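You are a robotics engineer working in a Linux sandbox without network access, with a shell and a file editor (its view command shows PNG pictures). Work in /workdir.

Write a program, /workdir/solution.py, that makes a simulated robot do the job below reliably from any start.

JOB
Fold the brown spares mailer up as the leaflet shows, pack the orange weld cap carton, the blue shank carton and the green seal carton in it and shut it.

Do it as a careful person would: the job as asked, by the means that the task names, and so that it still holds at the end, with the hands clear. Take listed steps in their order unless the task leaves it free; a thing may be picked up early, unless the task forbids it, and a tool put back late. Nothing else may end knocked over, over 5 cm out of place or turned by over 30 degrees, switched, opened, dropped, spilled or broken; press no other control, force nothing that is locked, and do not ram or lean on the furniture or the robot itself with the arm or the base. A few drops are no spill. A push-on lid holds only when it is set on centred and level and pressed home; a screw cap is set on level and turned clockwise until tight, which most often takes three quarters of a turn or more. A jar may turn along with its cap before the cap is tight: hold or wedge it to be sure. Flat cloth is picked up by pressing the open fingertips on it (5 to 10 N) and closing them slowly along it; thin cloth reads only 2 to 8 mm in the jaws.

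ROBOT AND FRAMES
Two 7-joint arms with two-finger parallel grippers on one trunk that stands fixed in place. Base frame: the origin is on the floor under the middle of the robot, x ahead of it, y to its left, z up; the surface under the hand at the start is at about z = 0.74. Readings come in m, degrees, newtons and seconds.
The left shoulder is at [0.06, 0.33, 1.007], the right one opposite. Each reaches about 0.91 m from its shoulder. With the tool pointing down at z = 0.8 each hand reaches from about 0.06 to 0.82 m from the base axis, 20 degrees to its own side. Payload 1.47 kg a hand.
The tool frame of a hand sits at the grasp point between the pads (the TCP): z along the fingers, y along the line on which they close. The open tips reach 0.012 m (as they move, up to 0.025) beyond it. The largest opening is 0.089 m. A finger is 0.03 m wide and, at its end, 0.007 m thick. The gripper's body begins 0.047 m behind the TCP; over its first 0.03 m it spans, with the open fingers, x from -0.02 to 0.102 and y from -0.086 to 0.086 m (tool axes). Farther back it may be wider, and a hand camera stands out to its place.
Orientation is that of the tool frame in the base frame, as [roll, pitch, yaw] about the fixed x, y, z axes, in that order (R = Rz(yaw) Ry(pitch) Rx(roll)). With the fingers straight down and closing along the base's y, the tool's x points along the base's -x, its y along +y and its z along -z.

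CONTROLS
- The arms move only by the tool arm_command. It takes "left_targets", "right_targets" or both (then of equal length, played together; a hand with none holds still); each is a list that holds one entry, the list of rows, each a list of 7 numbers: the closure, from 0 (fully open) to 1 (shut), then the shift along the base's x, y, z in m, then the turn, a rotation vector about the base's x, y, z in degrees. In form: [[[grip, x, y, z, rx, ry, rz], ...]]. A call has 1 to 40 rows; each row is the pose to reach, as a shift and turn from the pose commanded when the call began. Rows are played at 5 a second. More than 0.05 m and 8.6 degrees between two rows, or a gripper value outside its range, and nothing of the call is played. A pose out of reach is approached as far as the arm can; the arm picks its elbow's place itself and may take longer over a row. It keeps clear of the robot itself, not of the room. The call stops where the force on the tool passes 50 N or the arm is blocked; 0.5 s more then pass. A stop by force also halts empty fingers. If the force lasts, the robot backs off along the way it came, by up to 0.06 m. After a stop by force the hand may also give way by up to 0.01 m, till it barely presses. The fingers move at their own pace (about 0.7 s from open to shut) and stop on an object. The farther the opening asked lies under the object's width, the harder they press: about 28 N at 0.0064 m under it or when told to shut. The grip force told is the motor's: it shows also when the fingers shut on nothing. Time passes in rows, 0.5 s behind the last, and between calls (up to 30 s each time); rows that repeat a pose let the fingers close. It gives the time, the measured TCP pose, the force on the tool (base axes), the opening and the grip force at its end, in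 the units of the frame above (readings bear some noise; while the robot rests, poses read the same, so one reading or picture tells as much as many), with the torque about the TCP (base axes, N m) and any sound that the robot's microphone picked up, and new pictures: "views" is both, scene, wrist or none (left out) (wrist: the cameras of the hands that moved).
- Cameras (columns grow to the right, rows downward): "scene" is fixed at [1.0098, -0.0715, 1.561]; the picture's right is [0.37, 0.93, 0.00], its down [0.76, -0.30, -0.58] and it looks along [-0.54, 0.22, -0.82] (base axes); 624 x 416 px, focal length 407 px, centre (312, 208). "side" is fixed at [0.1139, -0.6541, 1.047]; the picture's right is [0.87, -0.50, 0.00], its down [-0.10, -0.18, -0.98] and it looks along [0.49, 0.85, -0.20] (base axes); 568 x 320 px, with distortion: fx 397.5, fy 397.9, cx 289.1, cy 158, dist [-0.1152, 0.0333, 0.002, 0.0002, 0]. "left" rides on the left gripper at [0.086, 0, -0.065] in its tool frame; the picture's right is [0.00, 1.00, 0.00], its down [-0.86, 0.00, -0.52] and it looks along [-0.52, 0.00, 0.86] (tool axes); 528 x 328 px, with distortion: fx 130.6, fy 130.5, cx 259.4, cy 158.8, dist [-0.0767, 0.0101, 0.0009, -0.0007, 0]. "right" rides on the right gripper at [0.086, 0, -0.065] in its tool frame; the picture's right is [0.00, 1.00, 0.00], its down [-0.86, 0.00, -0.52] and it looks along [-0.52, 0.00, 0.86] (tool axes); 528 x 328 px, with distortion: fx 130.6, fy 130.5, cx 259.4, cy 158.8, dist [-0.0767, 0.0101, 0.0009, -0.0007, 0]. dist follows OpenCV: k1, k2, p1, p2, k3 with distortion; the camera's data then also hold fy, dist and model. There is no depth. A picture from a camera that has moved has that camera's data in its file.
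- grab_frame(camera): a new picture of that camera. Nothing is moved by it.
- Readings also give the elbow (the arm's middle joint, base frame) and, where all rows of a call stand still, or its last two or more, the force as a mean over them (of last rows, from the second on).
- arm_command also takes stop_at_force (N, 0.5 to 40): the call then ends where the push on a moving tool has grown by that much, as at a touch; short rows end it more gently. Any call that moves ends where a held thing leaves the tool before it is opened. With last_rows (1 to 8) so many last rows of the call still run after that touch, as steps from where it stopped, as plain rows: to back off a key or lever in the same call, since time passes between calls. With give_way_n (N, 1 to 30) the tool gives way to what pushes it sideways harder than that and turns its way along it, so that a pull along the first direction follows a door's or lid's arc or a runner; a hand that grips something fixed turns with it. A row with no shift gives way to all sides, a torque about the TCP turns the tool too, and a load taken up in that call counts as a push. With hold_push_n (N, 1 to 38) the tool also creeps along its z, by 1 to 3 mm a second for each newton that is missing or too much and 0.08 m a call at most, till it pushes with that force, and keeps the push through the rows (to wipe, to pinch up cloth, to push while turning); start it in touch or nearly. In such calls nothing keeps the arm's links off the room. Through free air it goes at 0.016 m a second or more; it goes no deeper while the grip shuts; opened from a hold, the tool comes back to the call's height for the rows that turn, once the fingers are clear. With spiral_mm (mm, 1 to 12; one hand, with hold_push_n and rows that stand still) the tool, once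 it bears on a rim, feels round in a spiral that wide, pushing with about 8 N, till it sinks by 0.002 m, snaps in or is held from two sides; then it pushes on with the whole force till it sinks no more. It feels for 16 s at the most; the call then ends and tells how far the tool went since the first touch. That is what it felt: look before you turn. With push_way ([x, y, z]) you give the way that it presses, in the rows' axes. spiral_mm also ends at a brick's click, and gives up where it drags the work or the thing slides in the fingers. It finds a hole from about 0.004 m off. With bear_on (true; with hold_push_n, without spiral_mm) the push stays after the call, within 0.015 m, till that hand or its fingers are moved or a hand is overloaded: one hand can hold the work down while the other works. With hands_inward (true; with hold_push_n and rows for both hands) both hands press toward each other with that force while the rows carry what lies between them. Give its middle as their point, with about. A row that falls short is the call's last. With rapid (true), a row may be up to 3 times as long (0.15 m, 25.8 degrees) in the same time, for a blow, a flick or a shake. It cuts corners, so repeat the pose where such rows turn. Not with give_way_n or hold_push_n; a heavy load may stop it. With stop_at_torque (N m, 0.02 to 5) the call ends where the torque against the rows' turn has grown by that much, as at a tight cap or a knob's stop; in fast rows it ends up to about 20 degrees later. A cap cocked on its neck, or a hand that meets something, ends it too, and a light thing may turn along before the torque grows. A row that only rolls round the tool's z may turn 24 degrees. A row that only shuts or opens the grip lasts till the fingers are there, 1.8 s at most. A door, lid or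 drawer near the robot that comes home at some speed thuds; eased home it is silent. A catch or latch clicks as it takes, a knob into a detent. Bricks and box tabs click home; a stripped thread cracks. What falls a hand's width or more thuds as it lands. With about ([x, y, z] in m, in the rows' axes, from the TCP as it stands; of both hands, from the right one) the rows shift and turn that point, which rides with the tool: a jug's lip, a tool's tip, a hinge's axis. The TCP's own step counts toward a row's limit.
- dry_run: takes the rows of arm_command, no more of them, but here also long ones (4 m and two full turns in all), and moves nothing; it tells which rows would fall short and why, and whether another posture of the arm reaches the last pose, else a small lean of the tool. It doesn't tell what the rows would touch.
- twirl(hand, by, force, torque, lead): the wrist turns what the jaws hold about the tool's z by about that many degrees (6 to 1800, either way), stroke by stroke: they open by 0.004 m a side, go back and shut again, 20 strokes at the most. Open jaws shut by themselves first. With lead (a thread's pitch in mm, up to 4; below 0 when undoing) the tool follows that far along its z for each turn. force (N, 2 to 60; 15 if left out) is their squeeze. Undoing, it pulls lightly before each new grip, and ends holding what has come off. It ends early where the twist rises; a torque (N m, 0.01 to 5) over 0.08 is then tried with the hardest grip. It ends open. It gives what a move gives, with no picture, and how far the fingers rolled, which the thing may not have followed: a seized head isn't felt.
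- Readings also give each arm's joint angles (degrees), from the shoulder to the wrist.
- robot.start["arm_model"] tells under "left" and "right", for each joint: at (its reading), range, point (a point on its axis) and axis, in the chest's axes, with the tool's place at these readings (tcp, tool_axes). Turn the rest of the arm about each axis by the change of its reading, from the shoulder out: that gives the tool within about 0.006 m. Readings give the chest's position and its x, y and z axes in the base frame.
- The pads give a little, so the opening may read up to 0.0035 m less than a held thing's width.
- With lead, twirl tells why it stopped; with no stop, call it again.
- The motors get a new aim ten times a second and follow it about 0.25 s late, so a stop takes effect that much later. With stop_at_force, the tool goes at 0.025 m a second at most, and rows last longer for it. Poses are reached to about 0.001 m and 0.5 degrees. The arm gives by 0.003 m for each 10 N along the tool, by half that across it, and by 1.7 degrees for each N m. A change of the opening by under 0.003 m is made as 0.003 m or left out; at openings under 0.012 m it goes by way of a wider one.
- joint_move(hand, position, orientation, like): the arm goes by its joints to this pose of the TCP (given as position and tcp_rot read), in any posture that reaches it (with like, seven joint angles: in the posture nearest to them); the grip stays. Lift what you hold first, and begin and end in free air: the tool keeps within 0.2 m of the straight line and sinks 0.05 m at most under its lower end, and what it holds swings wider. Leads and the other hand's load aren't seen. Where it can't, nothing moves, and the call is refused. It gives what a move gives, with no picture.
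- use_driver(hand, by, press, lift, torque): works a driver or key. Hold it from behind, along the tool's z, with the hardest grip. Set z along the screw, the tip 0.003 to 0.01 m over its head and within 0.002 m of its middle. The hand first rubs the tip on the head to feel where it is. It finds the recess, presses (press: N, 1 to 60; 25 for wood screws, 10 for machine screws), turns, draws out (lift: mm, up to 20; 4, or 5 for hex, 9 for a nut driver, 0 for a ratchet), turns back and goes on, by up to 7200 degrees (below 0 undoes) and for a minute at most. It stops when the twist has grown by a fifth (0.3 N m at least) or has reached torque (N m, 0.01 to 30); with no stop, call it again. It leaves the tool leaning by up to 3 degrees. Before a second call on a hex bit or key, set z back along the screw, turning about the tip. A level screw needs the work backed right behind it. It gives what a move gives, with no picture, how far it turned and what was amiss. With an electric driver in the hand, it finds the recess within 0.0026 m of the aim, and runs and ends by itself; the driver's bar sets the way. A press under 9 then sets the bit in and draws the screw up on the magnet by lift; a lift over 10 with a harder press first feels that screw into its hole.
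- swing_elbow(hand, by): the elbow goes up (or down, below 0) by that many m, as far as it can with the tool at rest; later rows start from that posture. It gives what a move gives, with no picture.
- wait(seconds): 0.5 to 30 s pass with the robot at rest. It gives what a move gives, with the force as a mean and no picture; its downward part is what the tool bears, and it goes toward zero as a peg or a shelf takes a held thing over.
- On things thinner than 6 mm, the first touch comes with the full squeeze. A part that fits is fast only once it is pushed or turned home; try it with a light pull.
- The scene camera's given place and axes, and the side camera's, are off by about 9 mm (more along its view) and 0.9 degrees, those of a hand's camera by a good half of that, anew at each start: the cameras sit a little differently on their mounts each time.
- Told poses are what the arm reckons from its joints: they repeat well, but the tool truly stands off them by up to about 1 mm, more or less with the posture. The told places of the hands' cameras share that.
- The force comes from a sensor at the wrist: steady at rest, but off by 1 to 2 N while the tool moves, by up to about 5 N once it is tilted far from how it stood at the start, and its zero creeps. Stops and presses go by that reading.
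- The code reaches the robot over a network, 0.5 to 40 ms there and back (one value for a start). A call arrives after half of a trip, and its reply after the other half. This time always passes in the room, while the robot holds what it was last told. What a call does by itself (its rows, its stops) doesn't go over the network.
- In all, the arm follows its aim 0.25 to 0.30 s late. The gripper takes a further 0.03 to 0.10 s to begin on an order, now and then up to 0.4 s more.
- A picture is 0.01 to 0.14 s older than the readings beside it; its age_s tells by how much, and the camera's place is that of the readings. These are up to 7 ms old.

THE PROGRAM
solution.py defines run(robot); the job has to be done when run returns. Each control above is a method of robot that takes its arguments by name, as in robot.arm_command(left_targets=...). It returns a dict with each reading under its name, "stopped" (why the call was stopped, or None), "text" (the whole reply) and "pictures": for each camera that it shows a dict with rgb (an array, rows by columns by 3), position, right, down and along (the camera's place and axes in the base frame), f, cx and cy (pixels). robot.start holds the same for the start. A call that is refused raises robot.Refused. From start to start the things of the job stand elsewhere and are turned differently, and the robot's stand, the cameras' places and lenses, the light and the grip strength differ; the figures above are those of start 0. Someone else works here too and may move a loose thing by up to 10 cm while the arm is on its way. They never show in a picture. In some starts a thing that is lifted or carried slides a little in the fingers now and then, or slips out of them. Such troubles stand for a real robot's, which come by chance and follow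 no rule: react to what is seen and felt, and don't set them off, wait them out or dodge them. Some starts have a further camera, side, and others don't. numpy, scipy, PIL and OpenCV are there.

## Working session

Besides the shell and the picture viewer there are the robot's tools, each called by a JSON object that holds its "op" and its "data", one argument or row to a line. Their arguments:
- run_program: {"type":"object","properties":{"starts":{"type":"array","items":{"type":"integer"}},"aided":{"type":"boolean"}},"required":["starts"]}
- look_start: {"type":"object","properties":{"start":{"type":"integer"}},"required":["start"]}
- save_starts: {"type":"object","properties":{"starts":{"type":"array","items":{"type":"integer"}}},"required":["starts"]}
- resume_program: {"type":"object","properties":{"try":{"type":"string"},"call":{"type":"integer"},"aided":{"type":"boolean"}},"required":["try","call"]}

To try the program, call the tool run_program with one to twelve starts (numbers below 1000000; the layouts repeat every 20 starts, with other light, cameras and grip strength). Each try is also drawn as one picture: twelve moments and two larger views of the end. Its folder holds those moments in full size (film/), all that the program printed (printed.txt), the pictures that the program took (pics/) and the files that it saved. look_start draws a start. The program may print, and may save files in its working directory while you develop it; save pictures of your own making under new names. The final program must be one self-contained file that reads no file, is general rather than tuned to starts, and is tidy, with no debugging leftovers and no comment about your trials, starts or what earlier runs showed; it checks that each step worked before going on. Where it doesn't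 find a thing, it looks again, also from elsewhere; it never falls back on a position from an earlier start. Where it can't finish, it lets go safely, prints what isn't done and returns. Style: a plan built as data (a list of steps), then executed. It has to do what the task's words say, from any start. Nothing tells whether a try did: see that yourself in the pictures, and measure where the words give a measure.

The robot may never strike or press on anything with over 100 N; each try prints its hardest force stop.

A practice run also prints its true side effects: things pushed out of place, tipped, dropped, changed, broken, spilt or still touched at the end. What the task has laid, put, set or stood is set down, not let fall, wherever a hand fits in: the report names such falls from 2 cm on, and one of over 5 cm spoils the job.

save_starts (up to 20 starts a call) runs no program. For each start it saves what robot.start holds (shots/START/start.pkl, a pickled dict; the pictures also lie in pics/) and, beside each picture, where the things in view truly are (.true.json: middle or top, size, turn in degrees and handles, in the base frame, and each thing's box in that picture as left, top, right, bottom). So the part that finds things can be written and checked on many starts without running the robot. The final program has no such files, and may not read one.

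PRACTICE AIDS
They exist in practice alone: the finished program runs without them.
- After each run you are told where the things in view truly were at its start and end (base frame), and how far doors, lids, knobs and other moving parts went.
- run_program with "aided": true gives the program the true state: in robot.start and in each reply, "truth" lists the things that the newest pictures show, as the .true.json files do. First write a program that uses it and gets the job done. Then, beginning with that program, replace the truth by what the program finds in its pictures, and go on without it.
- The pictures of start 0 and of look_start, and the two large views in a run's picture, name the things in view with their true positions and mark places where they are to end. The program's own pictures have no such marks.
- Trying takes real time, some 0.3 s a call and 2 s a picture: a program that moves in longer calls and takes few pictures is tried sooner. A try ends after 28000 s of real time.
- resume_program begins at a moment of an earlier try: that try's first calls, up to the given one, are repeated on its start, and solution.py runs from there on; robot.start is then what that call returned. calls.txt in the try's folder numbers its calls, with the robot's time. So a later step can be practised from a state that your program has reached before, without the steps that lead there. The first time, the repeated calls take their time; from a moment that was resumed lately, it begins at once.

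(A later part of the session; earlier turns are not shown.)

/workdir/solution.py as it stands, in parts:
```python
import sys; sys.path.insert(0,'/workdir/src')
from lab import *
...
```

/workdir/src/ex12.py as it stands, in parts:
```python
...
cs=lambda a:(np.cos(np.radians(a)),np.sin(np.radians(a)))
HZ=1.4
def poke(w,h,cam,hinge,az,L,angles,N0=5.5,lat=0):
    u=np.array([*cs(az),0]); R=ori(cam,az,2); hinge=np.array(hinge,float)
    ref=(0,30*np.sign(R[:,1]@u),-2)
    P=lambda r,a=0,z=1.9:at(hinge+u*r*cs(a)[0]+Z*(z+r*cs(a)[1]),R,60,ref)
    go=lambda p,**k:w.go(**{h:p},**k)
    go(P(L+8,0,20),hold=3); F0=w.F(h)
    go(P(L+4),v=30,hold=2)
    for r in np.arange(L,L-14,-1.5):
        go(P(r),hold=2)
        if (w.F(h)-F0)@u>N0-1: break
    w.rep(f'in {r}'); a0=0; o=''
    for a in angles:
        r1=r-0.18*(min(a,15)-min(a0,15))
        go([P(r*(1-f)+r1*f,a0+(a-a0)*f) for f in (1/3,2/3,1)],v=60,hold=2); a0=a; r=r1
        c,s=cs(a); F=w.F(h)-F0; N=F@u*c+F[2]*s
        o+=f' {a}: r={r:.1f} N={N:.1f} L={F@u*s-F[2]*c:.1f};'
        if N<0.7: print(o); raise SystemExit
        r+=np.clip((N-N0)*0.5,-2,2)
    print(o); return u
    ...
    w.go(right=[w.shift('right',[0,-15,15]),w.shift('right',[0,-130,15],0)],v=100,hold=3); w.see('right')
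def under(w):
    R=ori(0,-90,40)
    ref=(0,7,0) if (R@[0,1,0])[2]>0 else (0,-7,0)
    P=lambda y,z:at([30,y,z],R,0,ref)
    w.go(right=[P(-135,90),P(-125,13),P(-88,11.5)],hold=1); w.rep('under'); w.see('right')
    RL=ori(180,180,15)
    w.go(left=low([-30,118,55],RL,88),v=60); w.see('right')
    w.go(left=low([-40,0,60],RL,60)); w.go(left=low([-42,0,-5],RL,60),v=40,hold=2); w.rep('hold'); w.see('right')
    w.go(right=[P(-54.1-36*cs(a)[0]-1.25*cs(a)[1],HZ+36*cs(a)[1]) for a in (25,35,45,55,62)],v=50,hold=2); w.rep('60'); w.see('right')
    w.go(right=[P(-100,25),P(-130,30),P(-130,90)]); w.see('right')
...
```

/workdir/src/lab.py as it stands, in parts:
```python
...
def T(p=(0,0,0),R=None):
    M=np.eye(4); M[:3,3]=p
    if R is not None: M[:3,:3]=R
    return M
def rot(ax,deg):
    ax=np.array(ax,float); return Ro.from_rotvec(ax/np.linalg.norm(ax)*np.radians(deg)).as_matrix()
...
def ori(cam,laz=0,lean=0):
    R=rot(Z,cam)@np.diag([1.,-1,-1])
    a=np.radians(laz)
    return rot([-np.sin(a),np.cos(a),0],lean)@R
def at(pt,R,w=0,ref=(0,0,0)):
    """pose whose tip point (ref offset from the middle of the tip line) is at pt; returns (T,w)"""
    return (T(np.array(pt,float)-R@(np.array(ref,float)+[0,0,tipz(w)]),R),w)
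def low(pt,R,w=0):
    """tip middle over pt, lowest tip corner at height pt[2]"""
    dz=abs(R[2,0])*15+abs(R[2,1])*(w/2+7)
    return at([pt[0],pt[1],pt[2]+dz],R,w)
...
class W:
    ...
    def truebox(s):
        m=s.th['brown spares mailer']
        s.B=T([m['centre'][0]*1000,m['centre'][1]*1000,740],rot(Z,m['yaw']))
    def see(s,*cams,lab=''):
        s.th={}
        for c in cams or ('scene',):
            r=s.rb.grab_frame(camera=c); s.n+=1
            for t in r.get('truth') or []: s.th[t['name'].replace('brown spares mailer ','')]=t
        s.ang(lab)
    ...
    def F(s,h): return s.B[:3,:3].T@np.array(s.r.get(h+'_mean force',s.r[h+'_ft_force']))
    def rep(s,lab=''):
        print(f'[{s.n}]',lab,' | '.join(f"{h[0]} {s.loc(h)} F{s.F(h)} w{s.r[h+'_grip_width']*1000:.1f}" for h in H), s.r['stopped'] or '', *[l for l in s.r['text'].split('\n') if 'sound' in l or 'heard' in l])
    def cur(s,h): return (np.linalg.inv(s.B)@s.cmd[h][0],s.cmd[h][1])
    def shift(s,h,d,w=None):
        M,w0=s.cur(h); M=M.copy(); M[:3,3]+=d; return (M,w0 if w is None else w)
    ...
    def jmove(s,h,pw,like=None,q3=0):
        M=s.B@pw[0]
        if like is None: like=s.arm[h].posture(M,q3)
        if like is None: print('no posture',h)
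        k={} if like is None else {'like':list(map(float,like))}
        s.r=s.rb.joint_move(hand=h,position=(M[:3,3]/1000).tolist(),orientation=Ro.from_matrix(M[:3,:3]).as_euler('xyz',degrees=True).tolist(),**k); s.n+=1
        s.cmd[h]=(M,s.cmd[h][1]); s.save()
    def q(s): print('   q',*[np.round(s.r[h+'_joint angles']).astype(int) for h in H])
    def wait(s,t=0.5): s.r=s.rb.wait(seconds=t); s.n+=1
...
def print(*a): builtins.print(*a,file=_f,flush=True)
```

```bash
cd /workdir; python3 - <<'E'
s=open('src/ex12.py').read()
a=s.index("def poke"); b=s.index("def under")
s=s[:a]+'''def poke(w,h,cam,hinge,az,L,angles,N0=8):
    u=np.array([*cs(az),0]); R=ori(cam); hinge=np.array(hinge,float)
    ref=(-15*np.sign(R[:,0]@u),0,0)
    P=lambda r,a=0,z=-.3:at(hinge+u*r*cs(a)[0]+Z*(z+r*cs(a)[1]),R,0,ref)
    go=lambda p,**k:w.go(**{h:p},**k)
    go(P(L+8,0,20),hold=3); F0=w.F(h)
    go(P(L+4),v=30,hold=2); r=L-2
    for i in range(8):
        go(P(r),v=20,hold=2); N=(w.F(h)-F0)@u
        if N>N0-1.5: break
        r-=np.clip((N0-N)*0.6,1,3)
    w.rep(f'in {r}'); a0=0; o=''
    for a in angles:
        go([P(r,a0+(a-a0)*f) for f in (1/3,2/3,1)],v=60,hold=2); a0=a
        c,s=cs(a); F=w.F(h)-F0; N=F@u*c+F[2]*s
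        o+=f' {a}: r={r:.1f} N={N:.1f} L={F@u*s-F[2]*c:.1f};'
        if N<0.7: print(o); raise SystemExit
        r+=np.clip((N-N0)*0.5,-2,2)
    print(o); return u
def tilt(w):
    RL=ori(180,180,15)
    w.jmove('left',at([-40,115,150],RL,88)); w.jmove('right',at([40,-125,150],ori(90)))
    w.go(low([-30,118,10],RL,88),at([40,-125,30],ori(90),0))
    w.go(low([-32,118,-12],RL,88),v=20,hold=2); w.rep('hold'); w.q()
    poke(w,'right',90,[40,54.1,0],-90,158.7,(4,9,15,23,33,45,58))
    w.see('right')
    w.go(right=[w.shift('right',[0,-15,15]),w.shift('right',[0,-130,15],0)],v=100,hold=3); w.see('right')
'''+s[b:]
s=s.replace("w.go(right=[P(-135,90),","w.go(right=[at([30,-150,120],ori(0)),P(-135,90),")
open('src/ex12.py','w').write(s)
E
cp src/ex12.py solution.py
```

```text
(no output)
```

{"op": "run_program", "data": {
  "starts": [11],
  "aided": true
}}

```text
start 11: the program ran to its end; ended at 32 s after 17 calls; force stops 0; side effects: spares mailer back is still touched; spares mailer lid is still touched; picture: runs/025_start11/film.png
truly, at the start (base frame, m): brown spares mailer middle [0.445, 0.05, 0.741], turned -99.0 degrees; orange weld cap carton middle [0.409, 0.374, 0.753], turned 71.0 degrees; brown spares mailer inside top [0.449, 0.05, 0.743], turned -99.0 degrees; blue shank carton middle [0.387, -0.355, 0.753], turned 2.0 degrees; green seal carton middle [0.615, 0.353, 0.75], turned -17.0 degrees; brown spares mailer right wall top middle [0.422, -0.096, 0.741], turned to 0.0 degrees (shut 90.0, open 0.0); brown spares mailer right inner wall middle [0.418, -0.124, 0.741], turned to 0.0 degrees (shut 90.0, open 0.0); brown spares mailer right outer wall middle [0.427, -0.067, 0.741], turned to -0.0 degrees (shut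 90.0, open 0.0); brown spares mailer right back ear middle [0.505, -0.074, 0.741], turned to 0.0 degrees (shut 90.0, open 0.0); brown spares mailer right front ear middle [0.35, -0.049, 0.741], turned to -0.0 degrees (shut 90.0, open 0.0); brown spares mailer left inner wall middle [0.473, 0.224, 0.741], turned to 0.0 degrees (shut 90.0, open 0.0); brown spares mailer right lid wing middle [0.586, -0.074, 0.741], turned to 0.0 degrees (shut 90.0, open 0.0); brown spares mailer left wall top middle [0.468, 0.196, 0.741], turned to 0.0 degrees (shut 90.0, open 0.0); brown spares mailer back wall middle [0.524, 0.038, 0.741], turned to -0.0 degrees (shut 90.0, open 0.0); brown spares mailer left back ear middle [0.54, 0.15, 0.741], turned to 0.0 degrees (shut 90.0, open 0.0); brown spares mailer left outer wall middle [0.464, 0.168, 0.741], turned to -0.0 degrees (shut 90.0, open 0.0)
truly, at the end (base frame, m): brown spares mailer middle [0.454, 0.049, 0.742], turned -98.0 degrees; orange weld cap carton middle [0.409, 0.374, 0.753], turned 71.0 degrees; brown spares mailer inside top [0.458, 0.048, 0.743], turned -98.0 degrees; blue shank carton middle [0.387, -0.355, 0.753], turned 2.0 degrees; green seal carton middle [0.615, 0.353, 0.75], turned -17.0 degrees; brown spares mailer back wall middle [0.532, 0.037, 0.741], turned to 0.5 degrees (shut 90.0, open 0.0); brown spares mailer lid middle [0.609, 0.026, 0.741], turned to 0.0 degrees (shut 90.0, open 0.0); brown spares mailer left lid wing middle [0.625, 0.125, 0.742], turned to 0.1 degrees (shut 90.0, open 0.0); brown spares mailer left back ear middle [0.547, 0.15, 0.742], turned to 0.1 degrees (shut 90.0, open 0.0); brown spares mailer front wall middle [0.375, 0.06, 0.743], turned to 0.2 degrees (shut 90.0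, open 0.0); brown spares mailer tuck flap middle [0.683, 0.015, 0.741], turned to 0.0 degrees (shut 90.0, open 0.0); brown spares mailer right front ear middle [0.36, -0.052, 0.743], turned to -0.0 degrees (shut 90.0, open 0.0); brown spares mailer right lid wing middle [0.596, -0.074, 0.742], turned to 0.0 degrees (shut 90.0, open 0.0); brown spares mailer left outer wall middle [0.471, 0.166, 0.742], turned to 0.4 degrees (shut 90.0, open 0.0); brown spares mailer right back ear middle [0.515, -0.075, 0.742], turned to 0.0 degrees (shut 90.0, open 0.0); brown spares mailer right outer wall middle [0.437, -0.069, 0.742], turned to 0.3 degrees (shut 90.0, open 0.0)
truly, parts that move: brown spares mailer right wall top turns from 90 (shut) to 0 (open) degrees: 0 at the start, 0 to 0 on the way, 0 at the end; brown spares mailer right inner wall turns from 90 (shut) to 0 (open) degrees: 0 at the start, 0 to 0 on the way, 0 at the end; brown spares mailer right outer wall turns from 90 (shut) to 0 (open) degrees: -0 at the start, -0 to 0.5 on the way, 0.3 at the end; brown spares mailer right back ear turns from 90 (shut) to 0 (open) degrees: 0 at the start, 0 to 0 on the way, 0 at the end; brown spares mailer right front ear turns from 90 (shut) to 0 (open) degrees: -0 at the start, -0 to -0 on the way, -0 at the end; brown spares mailer left inner wall turns from 90 (shut) to 0 (open) degrees: 0 at the start, 0 to 0 on the way, 0 at the end; brown spares mailer right lid wing turns from 90 (shut) to 0 (open) degrees: 0 at the start, 0 to 0 on the way, 0 at the end; brown spares mailer left wall top turns from 90 (shut) to 0 (open) degrees: 0 at the start, 0 to 0 on the way, 0 at the end
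```

```bash
cd /workdir; ./L
```

```text
[4] hold l [-30.8 120.3 5.8] F[-1. -7.4 22.2] w89.6 | r [40.3 -125.9 30.1] F[0.1 0.2 0.1] w0.0 
 q [23 35 1 106 23 37 87] [33 12 21 135 -8 34 69]
[12] in 146.55089634425119 l [-31.5 124.3 5.8] F[0.1 0.1 16.6] w89.9 | r [40.3 -111.5 0.1] F[1.3 -6.7 1.2] w0.0 
 4: r=146.6 N=6.0 L=0.6; 9: r=145.5 N=7.2 L=1.0; 15: r=145.1 N=8.8 L=1.7; 23: r=145.5 N=0.8 L=-0.0; 33: r=143.5 N=0.1 L=-0.1;
```

```bash
cd /workdir
cat > src/ex15.py <<'E'
import sys; sys.path.insert(0,'/workdir/src')
from lab import *
def run(robot):
    w=W(robot); w.truebox(); B0=w.B.copy()
    RL=ori(90)
    w.jmove('left',at([0,78,150],RL,88))
    w.go(low([0,78,10],RL,88)); w.go(low([0,78,-1],RL,88),v=20,hold=2); w.rep('hold'); w.q()
    w.see('left')
    def drag(B1):
        M,wd=w.cur('left'); w.B=B1; w.go(left=(M,wd),v=80,va=30,hold=2); w.rep('drag'); w.see('left'); print('   want',B1[:2,3],np.degrees(np.arctan2(B1[1,0],B1[0,0])))
    drag(T([420,50,740],rot(Z,-99)))
    drag(T([440,30,740],rot(Z,-130)))
    drag(T([440,30,740],rot(Z,-90)))
    w.go(left=w.shift('left',[0,0,-6]),v=20,hold=2)
    drag(T([440,-10,740],rot(Z,-90)))
    drag(T([440,30,740],rot(Z,-120)))
    drag(T([440,30,740],rot(Z,-90)))
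    w.q()
    # feel the table edge
    w.B=T([0,0,740],rot(Z,-90))
    R=ori(0,-90,25); ref=(0,30*np.sign(R[:,1]@[0,-1,0]),0)
    w.jmove('right',at([30,270,100],R,60,ref)); w.q()
    w.go(right=at([30,270,-6],R,60,ref),hold=2); w.see('right')
    w.go(right=at([30,320,-6],R,60,ref),stop_at_force=3); w.rep('edge'); w.wait(); w.rep('edge'); w.q()
E
cp src/ex15.py solution.py
```

```text
(no output)
```

{"op": "run_program", "data": {
  "starts": [11],
  "aided": true
}}

```text
start 11: the program ran to its end; ended at 26 s after 22 calls; force stops 0; side effects: spares mailer is still touched; spares mailer back is still touched; picture: runs/026_start11/film.png
truly, at the start (base frame, m): brown spares mailer middle [0.445, 0.05, 0.741], turned -99.0 degrees; orange weld cap carton middle [0.409, 0.374, 0.753], turned 71.0 degrees; brown spares mailer inside top [0.449, 0.05, 0.743], turned -99.0 degrees; blue shank carton middle [0.387, -0.355, 0.753], turned 2.0 degrees; green seal carton middle [0.615, 0.353, 0.75], turned -17.0 degrees; brown spares mailer right wall top middle [0.422, -0.096, 0.741], turned to 0.0 degrees (shut 90.0, open 0.0); brown spares mailer right inner wall middle [0.418, -0.124, 0.741], turned to 0.0 degrees (shut 90.0, open 0.0); brown spares mailer right outer wall middle [0.427, -0.067, 0.741], turned to -0.0 degrees (shut 90.0, open 0.0); brown spares mailer right back ear middle [0.505, -0.074, 0.741], turned to 0.0 degrees (shut 90.0, open 0.0); brown spares mailer right front ear middle [0.35, -0.049, 0.741], turned to -0.0 degrees (shut 90.0, open 0.0); brown spares mailer left inner wall middle [0.473, 0.224, 0.741], turned to 0.0 degrees (shut 90.0, open 0.0); brown spares mailer right lid wing middle [0.586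, -0.074, 0.741], turned to 0.0 degrees (shut 90.0, open 0.0); brown spares mailer left wall top middle [0.468, 0.196, 0.741], turned to 0.0 degrees (shut 90.0, open 0.0); brown spares mailer back wall middle [0.524, 0.038, 0.741], turned to -0.0 degrees (shut 90.0, open 0.0); brown spares mailer left back ear middle [0.54, 0.15, 0.741], turned to 0.0 degrees (shut 90.0, open 0.0); brown spares mailer left outer wall middle [0.464, 0.168, 0.741], turned to -0.0 degrees (shut 90.0, open 0.0)
truly, at the end (base frame, m): brown spares mailer middle [0.463, 0.022, 0.741], turned -97.0 degrees; orange weld cap carton middle [0.409, 0.374, 0.753], turned 71.0 degrees; brown spares mailer inside top [0.467, 0.022, 0.743], turned -97.0 degrees; blue shank carton middle [0.387, -0.355, 0.753], turned 2.0 degrees; green seal carton middle [0.615, 0.353, 0.75], turned -17.0 degrees; brown spares mailer back wall middle [0.542, 0.013, 0.741], turned to -0.0 degrees (shut 90.0, open 0.0); brown spares mailer right front ear middle [0.372, -0.081, 0.742], turned to 0.0 degrees (shut 90.0, open 0.0); brown spares mailer lid middle [0.62, 0.004, 0.741], turned to 0.0 degrees (shut 90.0, open 0.0); brown spares mailer front wall middle [0.384, 0.031, 0.742], turned to 0.0 degrees (shut 90.0, open 0.0); brown spares mailer left back ear middle [0.554, 0.126, 0.742], turned to 0.1 degrees (shut 90.0, open 0.0); brown spares mailer left outer wall middle [0.477, 0.141, 0.742], turned to 0.1 degrees (shut 90.0, open 0.0); brown spares mailer right back ear middle [0.528, -0.099, 0.742], turned to 0.1 degrees (shut 90.0, open 0.0); brown spares mailer left lid wing middle [0.632, 0.104, 0.742], turned to 0.1 degrees (shut 90.0, open 0.0); brown spares mailer right outer wall middle [0.449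, -0.096, 0.742], turned to 0.1 degrees (shut 90.0, open 0.0); brown spares mailer left wall top middle [0.48, 0.169, 0.742], turned to 0.0 degrees (shut 90.0, open 0.0); brown spares mailer right lid wing middle [0.609, -0.096, 0.742], turned to 0.1 degrees (shut 90.0, open 0.0)
truly, parts that move: brown spares mailer right wall top turns from 90 (shut) to 0 (open) degrees: 0 at the start, 0 to 0 on the way, 0 at the end; brown spares mailer right inner wall turns from 90 (shut) to 0 (open) degrees: 0 at the start, 0 to 0 on the way, 0 at the end; brown spares mailer right outer wall turns from 90 (shut) to 0 (open) degrees: -0 at the start, -0 to 0.1 on the way, 0.1 at the end; brown spares mailer right back ear turns from 90 (shut) to 0 (open) degrees: 0 at the start, 0 to 0.1 on the way, 0.1 at the end; brown spares mailer right front ear turns from 90 (shut) to 0 (open) degrees: -0 at the start, -0 to -0 on the way, 0 at the end; brown spares mailer left inner wall turns from 90 (shut) to 0 (open) degrees: 0 at the start, 0 to 0 on the way, 0 at the end; brown spares mailer right lid wing turns from 90 (shut) to 0 (open) degrees: 0 at the start, 0 to 0.1 on the way, 0.1 at the end; brown spares mailer left wall top turns from 90 (shut) to 0 (open) degrees: 0 at the start, 0 to 0 on the way, 0 at the end
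```

```bash
cd /workdir; ./L
```

```text
[3] hold l [0.3 78.4 2.7] F[-0.7 -2. 5.9] w88.8 | r [150.5 30.1 257.1] F[0. 0.1 -0.1] w88.8 
 q [32 32 0 110 0 37 23] [26 -5 4 115 0 70 -150]
[4] [0.446, 0.05, 0.742] -99.0 0 
[5] drag l [0.2 80.8 2.6] F[-0.5 2. 5.4] w88.8 | r [146.6 54.9 257.] F[0. 0.2 -0.1] w88.8 
[6] [0.429, 0.049, 0.742] -98.0 0 
 want [420. 50.] -99.0
[7] drag l [-0.6 78.6 2.3] F[-1. -1.6 6.2] w89.1 | r [95. 94.3 257.1] F[-0. 0.2 -0.1] w88.8 
[8] [0.44, 0.026, 0.742] -107.0 0 
 want [440. 30.] -130.0
[9] drag l [1.4 78. 2.5] F[1.5 -1.3 6.3] w89.6 | r [133.4 11.2 257.1] F[-0.1 0.1 -0.] w88.8 
[10] [0.449, 0.039, 0.742] -100.0 0 
 want [440. 30.] -89.99999999999999
[12] drag l [-3.1 82.4 2.1] F[-6. -0.5 16.4] w89.9 | r [93.3 11.1 257.2] F[-0.1 -0.2 0.1] w88.8 
[13] [0.453, 0.012, 0.742] -100.0 0 
 want [440. -10.] -89.99999999999999
[14] drag l [-0.1 80.9 0.6] F[0.1 0.5 10.4] w91.5 | r [109.8 76.3 257.1] F[-0. -0.2 0.2] w88.8 
[15] [0.454, 0.011, 0.741] -101.0 0 
 want [440. 30.] -119.99999999999999
[16] drag l [4.6 78.9 0.6] F[3.4 -1.7 11.1] w91.3 | r [133.5 11.1 257.1] F[-0.1 -0.1 0.2] w88.8 
[17] [0.463, 0.022, 0.742] -97.0 0 
 want [440. 30.] -89.99999999999999
 q [34 33 -1 110 1 37 32] [26 -5 4 115 0 70 -150]
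no posture right
 q [34 33 -1 110 1 37 32] [90 -17 -29 153 -50 41 -170]
[20] [0.463, 0.022, 0.742] -97.0 0 
[21] edge l [-25.8 519. 1.] F[0.4 0.1 3.6] w89.9 | r [30.1 312.8 6.6] F[-0.1 -0.7 0.2] w59.9 stopped in row 1 (right hand): the force on the tool changed by as much as was asked; the commanded pose now lies on the row's line, as far along as the tool got
[22] edge l [-25.7 519. 1.] F[0.3 -0. 3.6] w89.9 | r [30.1 312.8 6.7] F[-0.3 -0.9 -0.1] w60.5 
 q [34 33 -1 110 1 37 32] [84 8 -31 151 -66 18 -153]
```

```bash
cd /workdir; ls; cat src/lab.py
```

```text
L
geo.py
mont.py
pics
rect.py
runs
shots
solution.py
src
start0
top.py
v
import re, numpy as np, cv2, json, pickle, os, sys, time
from scipy.spatial.transform import Rotation as Ro, Slerp
np.set_printoptions(precision=1,suppress=True,linewidth=200)
H=('left','right')
def T(p=(0,0,0),R=None):
    M=np.eye(4); M[:3,3]=p
    if R is not None: M[:3,:3]=R
    return M
def rot(ax,deg):
    ax=np.array(ax,float); return Ro.from_rotvec(ax/np.linalg.norm(ax)*np.radians(deg)).as_matrix()
X,Y,Z=np.eye(3)
def meas(r,h): return T(np.array(r[h+'_position'])*1000,Ro.from_euler('xyz',r[h+'_tcp_rot'],degrees=True).as_matrix())
def tipz(w): return 59.1+np.sqrt(55**2-(w/2-9)**2)+61-150
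def ori(cam,laz=0,lean=0):
    R=rot(Z,cam)@np.diag([1.,-1,-1])
    a=np.radians(laz)
    return rot([-np.sin(a),np.cos(a),0],lean)@R
def at(pt,R,w=0,ref=(0,0,0)):
    """pose whose tip point (ref offset from the middle of the tip line) is at pt; returns (T,w)"""
    return (T(np.array(pt,float)-R@(np.array(ref,float)+[0,0,tipz(w)]),R),w)
def low(pt,R,w=0):
    """tip middle over pt, lowest tip corner at height pt[2]"""
    dz=abs(R[2,0])*15+abs(R[2,1])*(w/2+7)
    return at([pt[0],pt[1],pt[2]+dz],R,w)
class Arm:
    def __init__(s,m,chest):
        s.q0=np.array(m['at']); s.lim=np.array(m['range']); s.ax=np.array(m['axis']); s.ax/=np.linalg.norm(s.ax,axis=1)[:,None]
        s.pt=(np.array(m['point'])+chest)*1000
        s.M=T((np.array(m['tcp'])+chest)*1000,Ro.from_matrix(np.array(m['tool_axes']).T).as_matrix())
    def fk(s,q,full=False):
        G=np.eye(4); P=[];A=[]
        for a,p,d in zip(s.ax,s.pt,np.array(q)-s.q0):
            P.append(G[:3,:3]@p+G[:3,3]); A.append(G[:3,:3]@a)
            R=cv2.Rodrigues(a*np.radians(d))[0]; G=G@T(p-R@p,R)
        return (G@s.M,np.array(P),np.array(A)) if full else G@s.M
    def ik(s,M,q,free=(0,1,3,4,5,6)):
        q=np.array(q,float); free=list(free)
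        for i in range(80):
            C,P,A=s.fk(q,True)
            e=np.r_[(M[:3,3]-C[:3,3])/300,cv2.Rodrigues(M[:3,:3]@C[:3,:3].T)[0].ravel()]
            if np.abs(e).max()<1e-3: break
            J=np.r_[np.cross(A,C[:3,3]-P).T/300,A.T][:,free]
            d=np.degrees(np.linalg.solve(J.T@J+1e-3*np.eye(len(free)),J.T@e))
            q[free]+=d*min(1,20/np.abs(d).max())
        q[[0,2,4,6]]=(q[[0,2,4,6]]+180)%360-180
        return q,np.abs(e).max()<2e-3 and (q>s.lim[:,0]).all() and (q<s.lim[:,1]).all()
    def posture(s,M,q3=0):
        for q7 in (0,120,-120):
            q,ok=s.ik(M,[35,10,q3,100,0,70,q7])
            if ok and q[5]>5: return q
        return None
class W:
    def __init__(s,robot,resume=None):
        s.rb=robot; s.r=robot.start
        s.cmd={h:(meas(s.r,h),s.r[h+'_grip_width']*1000) for h in H}
        s.arm={h:Arm(pickle.load(open('/workdir/shots/11/start.pkl','rb'))['arm_model'][h],np.array([0,0,1.007])) for h in H}
        s.B=np.eye(4); s.th={}; s._n=0; s.hist={}
        s.upd()
        if resume:
            import glob
            s.hist=pickle.load(open(glob.glob(f'/workdir/runs/{resume[0]:03d}_*/hist.pkl')[0],'rb'))
            s._n=resume[1]; s.cmd,s.B=s.hist[resume[1]]
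    def save(s):
        s.hist[s.n]=(dict(s.cmd),s.B); pickle.dump(s.hist,open('hist.pkl','wb'))
    @property
    def n(s): return s._n
    @n.setter
    def n(s,v): s._n=v; s.save()
    def upd(s):
        for t in s.r.get('truth') or []: s.th[t['name'].replace('brown spares mailer ','')]=t
    def truebox(s):
        m=s.th['brown spares mailer']
        s.B=T([m['centre'][0]*1000,m['centre'][1]*1000,740],rot(Z,m['yaw']))
    def see(s,*cams,lab=''):
        s.th={}
        for c in cams or ('scene',):
            r=s.rb.grab_frame(camera=c); s.n+=1
            for t in r.get('truth') or []: s.th[t['name'].replace('brown spares mailer ','')]=t
        s.ang(lab)
    def ang(s,lab=''):
        m=s.th.get('brown spares mailer',{})
        ab=lambda n:''.join(x[0] for x in n.split()) if n!='lid' else 'lid'
        print(f'[{s.n}]',lab,m.get('centre'),m.get('yaw'),m.get('tilt'),' '.join(f"{ab(n)}={t['now']:.0f}" for n,t in sorted(s.th.items()) if 'now' in t and (abs(t['now'])>0.5)))
    def loc(s,h):
        M=np.linalg.inv(s.B)@meas(s.r,h); w=s.r[h+'_grip_width']*1000
        return M[:3,3]+M[:3,2]*tipz(w)
    def F(s,h): return s.B[:3,:3].T@np.array(s.r.get(h+'_mean force',s.r[h+'_ft_force']))
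    def rep(s,lab=''):
        print(f'[{s.n}]',lab,' | '.join(f"{h[0]} {s.loc(h)} F{s.F(h)} w{s.r[h+'_grip_width']*1000:.1f}" for h in H), s.r['stopped'] or '', *[l for l in s.r['text'].split('\n') if 'sound' in l or 'heard' in l])
    def cur(s,h): return (np.linalg.inv(s.B)@s.cmd[h][0],s.cmd[h][1])
    def shift(s,h,d,w=None):
        M,w0=s.cur(h); M=M.copy(); M[:3,3]+=d; return (M,w0 if w is None else w)
    def go(s,left=None,right=None,v=150,va=35,hold=0,**k):
        P={h:(p if isinstance(p,list) else [p]) for h,p in zip(H,(left,right)) if p is not None}
        N=max(map(len,P.values()))
        P={h:[s.cmd[h]]+[(s.B@M,w) for M,w in p+[p[-1]]*(N-len(p))] for h,p in P.items()}
        rows={h:[] for h in P}
        for i in range(N):
            n=1;rv={}
            for h,p in P.items():
                rv[h]=Ro.from_matrix(p[i+1][0][:3,:3]@p[i][0][:3,:3].T).as_rotvec()
                n=max(n,np.linalg.norm(p[i+1][0][:3,3]-p[i][0][:3,3])/(v/5),np.degrees(np.linalg.norm(rv[h]))/(va/5))
            n=int(np.ceil(n-1e-6))
            for h,p in P.items():
                (A,wa),(Bm,wb)=p[i],p[i+1]
                for j in range(1,n+1):
                    f=j/n
                    rows[h].append((T(A[:3,3]*(1-f)+Bm[:3,3]*f,Ro.from_rotvec(rv[h]*f).as_matrix()@A[:3,:3]),wa*(1-f)+wb*f))
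        for h in rows: rows[h]+=[rows[h][-1]]*hold
        n=len(next(iter(rows.values()))); i=0
        keep={h:s.cmd[h] for h in H if h not in rows}
        while i<n:
            a={}
            for h in rows:
                C=s.cmd[h][0]
                a[h+'_targets']=[[[float(np.clip(1-w/88.8,0,1)),*((M[:3,3]-C[:3,3])/1000).tolist(),*Ro.from_matrix(M[:3,:3]@C[:3,:3].T).as_rotvec(degrees=True).tolist()] for M,w in rows[h][i:i+40]]]
            s.r=s.rb.arm_command(**a,**k); s.n+=1; st=s.r['stopped']
            for h in rows: s.cmd[h]=rows[h][i:i+40][-1]
            err=max(np.linalg.norm(meas(s.r,h)[:3,3]-s.cmd[h][0][:3,3]) for h in rows)
            if not st and 'hold_push_n' not in k and (err>14 or 'measured one' in s.r['text'] or 'short' in s.r['text']) or st and 'stop_at_force' not in k and 'held thing' not in st:
                print('SHORT',s.n,s.r['text'].split('chest axes')[1]); s.q(); s.save(); raise SystemExit
            if st:
                for h in H: s.cmd[h]=(meas(s.r,h),s.cmd[h][1])
                if 'held thing' not in st: break
                print('   (',st[:70],')')
                i+=max(0,int(re.search(r'row (\d+)',st).group(1))-1)
                for h in keep: rows[h]=[keep[h]]*n
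                continue
            if 'hold_push_n' in k:
                for h in rows: s.cmd[h]=(meas(s.r,h),s.cmd[h][1])
            i+=40
        s.save()
        return s.r
    def jmove(s,h,pw,like=None,q3=0):
        M=s.B@pw[0]
        if like is None: like=s.arm[h].posture(M,q3)
        if like is None: print('no posture',h)
        k={} if like is None else {'like':list(map(float,like))}
        s.r=s.rb.joint_move(hand=h,position=(M[:3,3]/1000).tolist(),orientation=Ro.from_matrix(M[:3,:3]).as_euler('xyz',degrees=True).tolist(),**k); s.n+=1
        s.cmd[h]=(M,s.cmd[h][1]); s.save()
    def q(s): print('   q',*[np.round(s.r[h+'_joint angles']).astype(int) for h in H])
    def wait(s,t=0.5): s.r=s.rb.wait(seconds=t); s.n+=1
import builtins
_f=open('log.txt','a') if os.path.exists('.link') else sys.stdout
def print(*a): builtins.print(*a,file=_f,flush=True)
```

```bash
cd /workdir; cat src/ex12.py; echo ------; cat src/ex15.py; ls runs | tail -5; cat L; cat mont.py; cat rect.py
```

```text
import sys; sys.path.insert(0,'/workdir/src')
from lab import *
cs=lambda a:(np.cos(np.radians(a)),np.sin(np.radians(a)))
HZ=1.4
def poke(w,h,cam,hinge,az,L,angles,N0=8):
    u=np.array([*cs(az),0]); R=ori(cam); hinge=np.array(hinge,float)
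    ref=(-15*np.sign(R[:,0]@u),0,0)
    P=lambda r,a=0,z=-.3:at(hinge+u*r*cs(a)[0]+Z*(z+r*cs(a)[1]),R,0,ref)
    go=lambda p,**k:w.go(**{h:p},**k)
    go(P(L+8,0,20),hold=3); F0=w.F(h)
    go(P(L+4),v=30,hold=2); r=L-2
    for i in range(8):
        go(P(r),v=20,hold=2); N=(w.F(h)-F0)@u
        if N>N0-1.5: break
        r-=np.clip((N0-N)*0.6,1,3)
    w.rep(f'in {r}'); a0=0; o=''
    for a in angles:
        go([P(r,a0+(a-a0)*f) for f in (1/3,2/3,1)],v=60,hold=2); a0=a
        c,s=cs(a); F=w.F(h)-F0; N=F@u*c+F[2]*s
        o+=f' {a}: r={r:.1f} N={N:.1f} L={F@u*s-F[2]*c:.1f};'
        if N<0.7: print(o); raise SystemExit
        r+=np.clip((N-N0)*0.5,-2,2)
    print(o); return u
def tilt(w):
    RL=ori(180,180,15)
    w.jmove('left',at([-40,115,150],RL,88)); w.jmove('right',at([40,-125,150],ori(90)))
    w.go(low([-30,118,10],RL,88),at([40,-125,30],ori(90),0))
    w.go(low([-32,118,-12],RL,88),v=20,hold=2); w.rep('hold'); w.q()
    poke(w,'right',90,[40,54.1,0],-90,158.7,(4,9,15,23,33,45,58))
    w.see('right')
    w.go(right=[w.shift('right',[0,-15,15]),w.shift('right',[0,-130,15],0)],v=100,hold=3); w.see('right')
def under(w):
    R=ori(0,-90,40)
    ref=(0,7,0) if (R@[0,1,0])[2]>0 else (0,-7,0)
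    P=lambda y,z:at([30,y,z],R,0,ref)
    w.go(right=[at([30,-150,120],ori(0)),P(-135,90),P(-125,13),P(-88,11.5)],hold=1); w.rep('under'); w.see('right')
    RL=ori(180,180,15)
    w.go(left=low([-30,118,55],RL,88),v=60); w.see('right')
    w.go(left=low([-40,0,60],RL,60)); w.go(left=low([-42,0,-5],RL,60),v=40,hold=2); w.rep('hold'); w.see('right')
    w.go(right=[P(-54.1-36*cs(a)[0]-1.25*cs(a)[1],HZ+36*cs(a)[1]) for a in (25,35,45,55,62)],v=50,hold=2); w.rep('60'); w.see('right')
    w.go(right=[P(-100,25),P(-130,30),P(-130,90)]); w.see('right')
def sweep(w,sg,x,pts,lab):
    R=ori(0)
    def P(a,s,edge):
        c,sn=cs(a)
        if edge: y=s*c+1.25*sn+(12 if edge>10 else 7); z=s*sn-1.25*c-edge
        else: y=s*c+1.25*sn+6*sn; z=s*sn-1.25*c
        return at([x,sg*(54.1+y),HZ+z],R)
    w.go(right=[P(*p) for p in pts],v=90,hold=2); w.rep(lab); w.see('right')
def run(robot):
    w=W(robot); w.truebox()
    tilt(w); under(w)
    RL=ori(180,180,20); R=ori(0)
    w.go(left=[low([-40,0,70],RL,70),low([-175,0,70],RL,70),low([-175,0,12],RL,70)],va=40)
    w.see('right'); w.truebox()
    w.go(left=low([-177,0,-5],RL,70),v=20,hold=2); w.rep('hold')
    w.go(right=[at([10,-100,150],R),at([-10,275,130],R),at([-10,275,5],R)])
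    sweep(w,1,-10,[(11,200,35),(20,200,32),(30,200,28),(40,200,23)],'b40')
    sweep(w,1,-10,[(50,200,18),(60,200,14),(75,200,16),(90,200,22)],'b90')
    sweep(w,1,-10,[(a,178,0) for a in (100,112,125,140)],'b140')
    sweep(w,1,-10,[(145,130,0),(150,80,0),(155,40,0),(165,40,0),(172,40,0)],'b172')
    w.go(right=[at([-10,50,45],R),at([-10,120,80],R),at([-10,130,230],R)]); w.see('right')
    w.go(right=[at([-30,-125,230],R),at([-30,-125,3],R)]); w.see('right')
    sweep(w,-1,-30,[(16,50.5,12),(30,50.5,12),(45,50.5,11),(60,50.5,11),(75,50.5,12),(90,50.5,14)],'f90')
    sweep(w,-1,-30,[(a,38,0) for a in (105,120,135,150,163,172)],'f172')
    w.go(right=[at([-30,-45,35],R),at([-30,-80,50],R),at([-30,-100,100],R)]); w.see('right','left')
------
import sys; sys.path.insert(0,'/workdir/src')
from lab import *
def run(robot):
    w=W(robot); w.truebox(); B0=w.B.copy()
    RL=ori(90)
    w.jmove('left',at([0,78,150],RL,88))
    w.go(low([0,78,10],RL,88)); w.go(low([0,78,-1],RL,88),v=20,hold=2); w.rep('hold'); w.q()
    w.see('left')
    def drag(B1):
        M,wd=w.cur('left'); w.B=B1; w.go(left=(M,wd),v=80,va=30,hold=2); w.rep('drag'); w.see('left'); print('   want',B1[:2,3],np.degrees(np.arctan2(B1[1,0],B1[0,0])))
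    drag(T([420,50,740],rot(Z,-99)))
    drag(T([440,30,740],rot(Z,-130)))
    drag(T([440,30,740],rot(Z,-90)))
    w.go(left=w.shift('left',[0,0,-6]),v=20,hold=2)
    drag(T([440,-10,740],rot(Z,-90)))
    drag(T([440,30,740],rot(Z,-120)))
    drag(T([440,30,740],rot(Z,-90)))
    w.q()
    # feel the table edge
    w.B=T([0,0,740],rot(Z,-90))
    R=ori(0,-90,25); ref=(0,30*np.sign(R[:,1]@[0,-1,0]),0)
    w.jmove('right',at([30,270,100],R,60,ref)); w.q()
    w.go(right=at([30,270,-6],R,60,ref),hold=2); w.see('right')
    w.go(right=at([30,320,-6],R,60,ref),stop_at_force=3); w.rep('edge'); w.wait(); w.rep('edge'); w.q()
022_start11
023_start11
024_start11
025_start11
026_start11
#!/bin/bash
cat $(ls -d /workdir/runs/* | tail -${1:-1} | head -1)/log.txt | sed 's/  */ /g; s/\[ /[/g; s/ \]/]/g'
import sys,cv2,numpy as np
# mont.py out cols scale crop(x0,y0,x1,y1 or -) files...
out,cols,sc,crop=sys.argv[1],int(sys.argv[2]),float(sys.argv[3]),sys.argv[4]
ims=[]
for f in sys.argv[5:]:
    im=cv2.imread(f)
    if crop!='-':
        x0,y0,x1,y1=map(int,crop.split(',')); im=im[y0:y1,x0:x1]
    im=cv2.resize(im,None,fx=sc,fy=sc,interpolation=cv2.INTER_CUBIC if sc>1 else cv2.INTER_AREA)
    cv2.putText(im,f.split('/')[-1][:-4],(3,14),0,0.5,(0,255,255),1)
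    ims.append(im)
H=max(i.shape[0] for i in ims);W=max(i.shape[1] for i in ims)
ims=[cv2.copyMakeBorder(i,0,H-i.shape[0],0,W-i.shape[1],0) for i in ims]
while len(ims)%cols: ims.append(np.zeros_like(ims[0]))
cv2.imwrite(out,np.vstack([np.hstack(ims[i:i+cols]) for i in range(0,len(ims),cols)]))
import pickle,numpy as np,cv2
def proj(c,P):
    d=P-c['position']; x=d@c['right']; y=d@c['down']; z=d@c['along']
    z=np.maximum(z,1e-4)
    x=x/z;y=y/z
    if 'dist' in c:
        k1,k2,p1,p2,k3=c['dist']; r2=x*x+y*y; f=1+k1*r2+k2*r2**2+k3*r2**3
        x,y=x*f+2*p1*x*y+p2*(r2+2*x*x), y*f+p1*(r2+2*y*y)+2*p2*x*y
    return np.stack([c['cx']+c['f']*x,c['cy']+c.get('fy',c['f'])*y],-1)
def rect(c,ctr,yaw,z,ext,res):
    xs=np.arange(ext[0],ext[1],res); ys=np.arange(ext[3],ext[2],-res)
    X,Y=np.meshgrid(xs,ys); a=np.radians(yaw)
    P=np.stack([ctr[0]+X*np.cos(a)-Y*np.sin(a),ctr[1]+X*np.sin(a)+Y*np.cos(a),X*0+z],-1)
    uv=proj(c,P).astype(np.float32)
    return cv2.remap(c['rgb'],uv[...,0],uv[...,1],cv2.INTER_CUBIC)
if __name__=='__main__':
    o=pickle.load(open('runs/002_start8/out.pkl','rb'))
    for k in (3,4,1):
        im=rect(o[k][1],(0.339,0.031),-106,0.742,(-.22,.22,-.12,.27),0.0003)[:,:,::-1].copy()
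        for x in range(-220,221,20):
            px=int((x/1000+.22)/.0003); cv2.line(im,(px,0),(px,8),(255,0,0)); cv2.putText(im,str(x),(px-12,20),0,.4,(255,0,0))
        for y in range(-120,271,20):
            py=int((.27-y/1000)/.0003); cv2.line(im,(0,py),(8,py),(255,0,0)); cv2.putText(im,str(y),(10,py+4),0,.4,(255,0,0))
        cv2.imwrite(f'v/r{k}.png',im)
```

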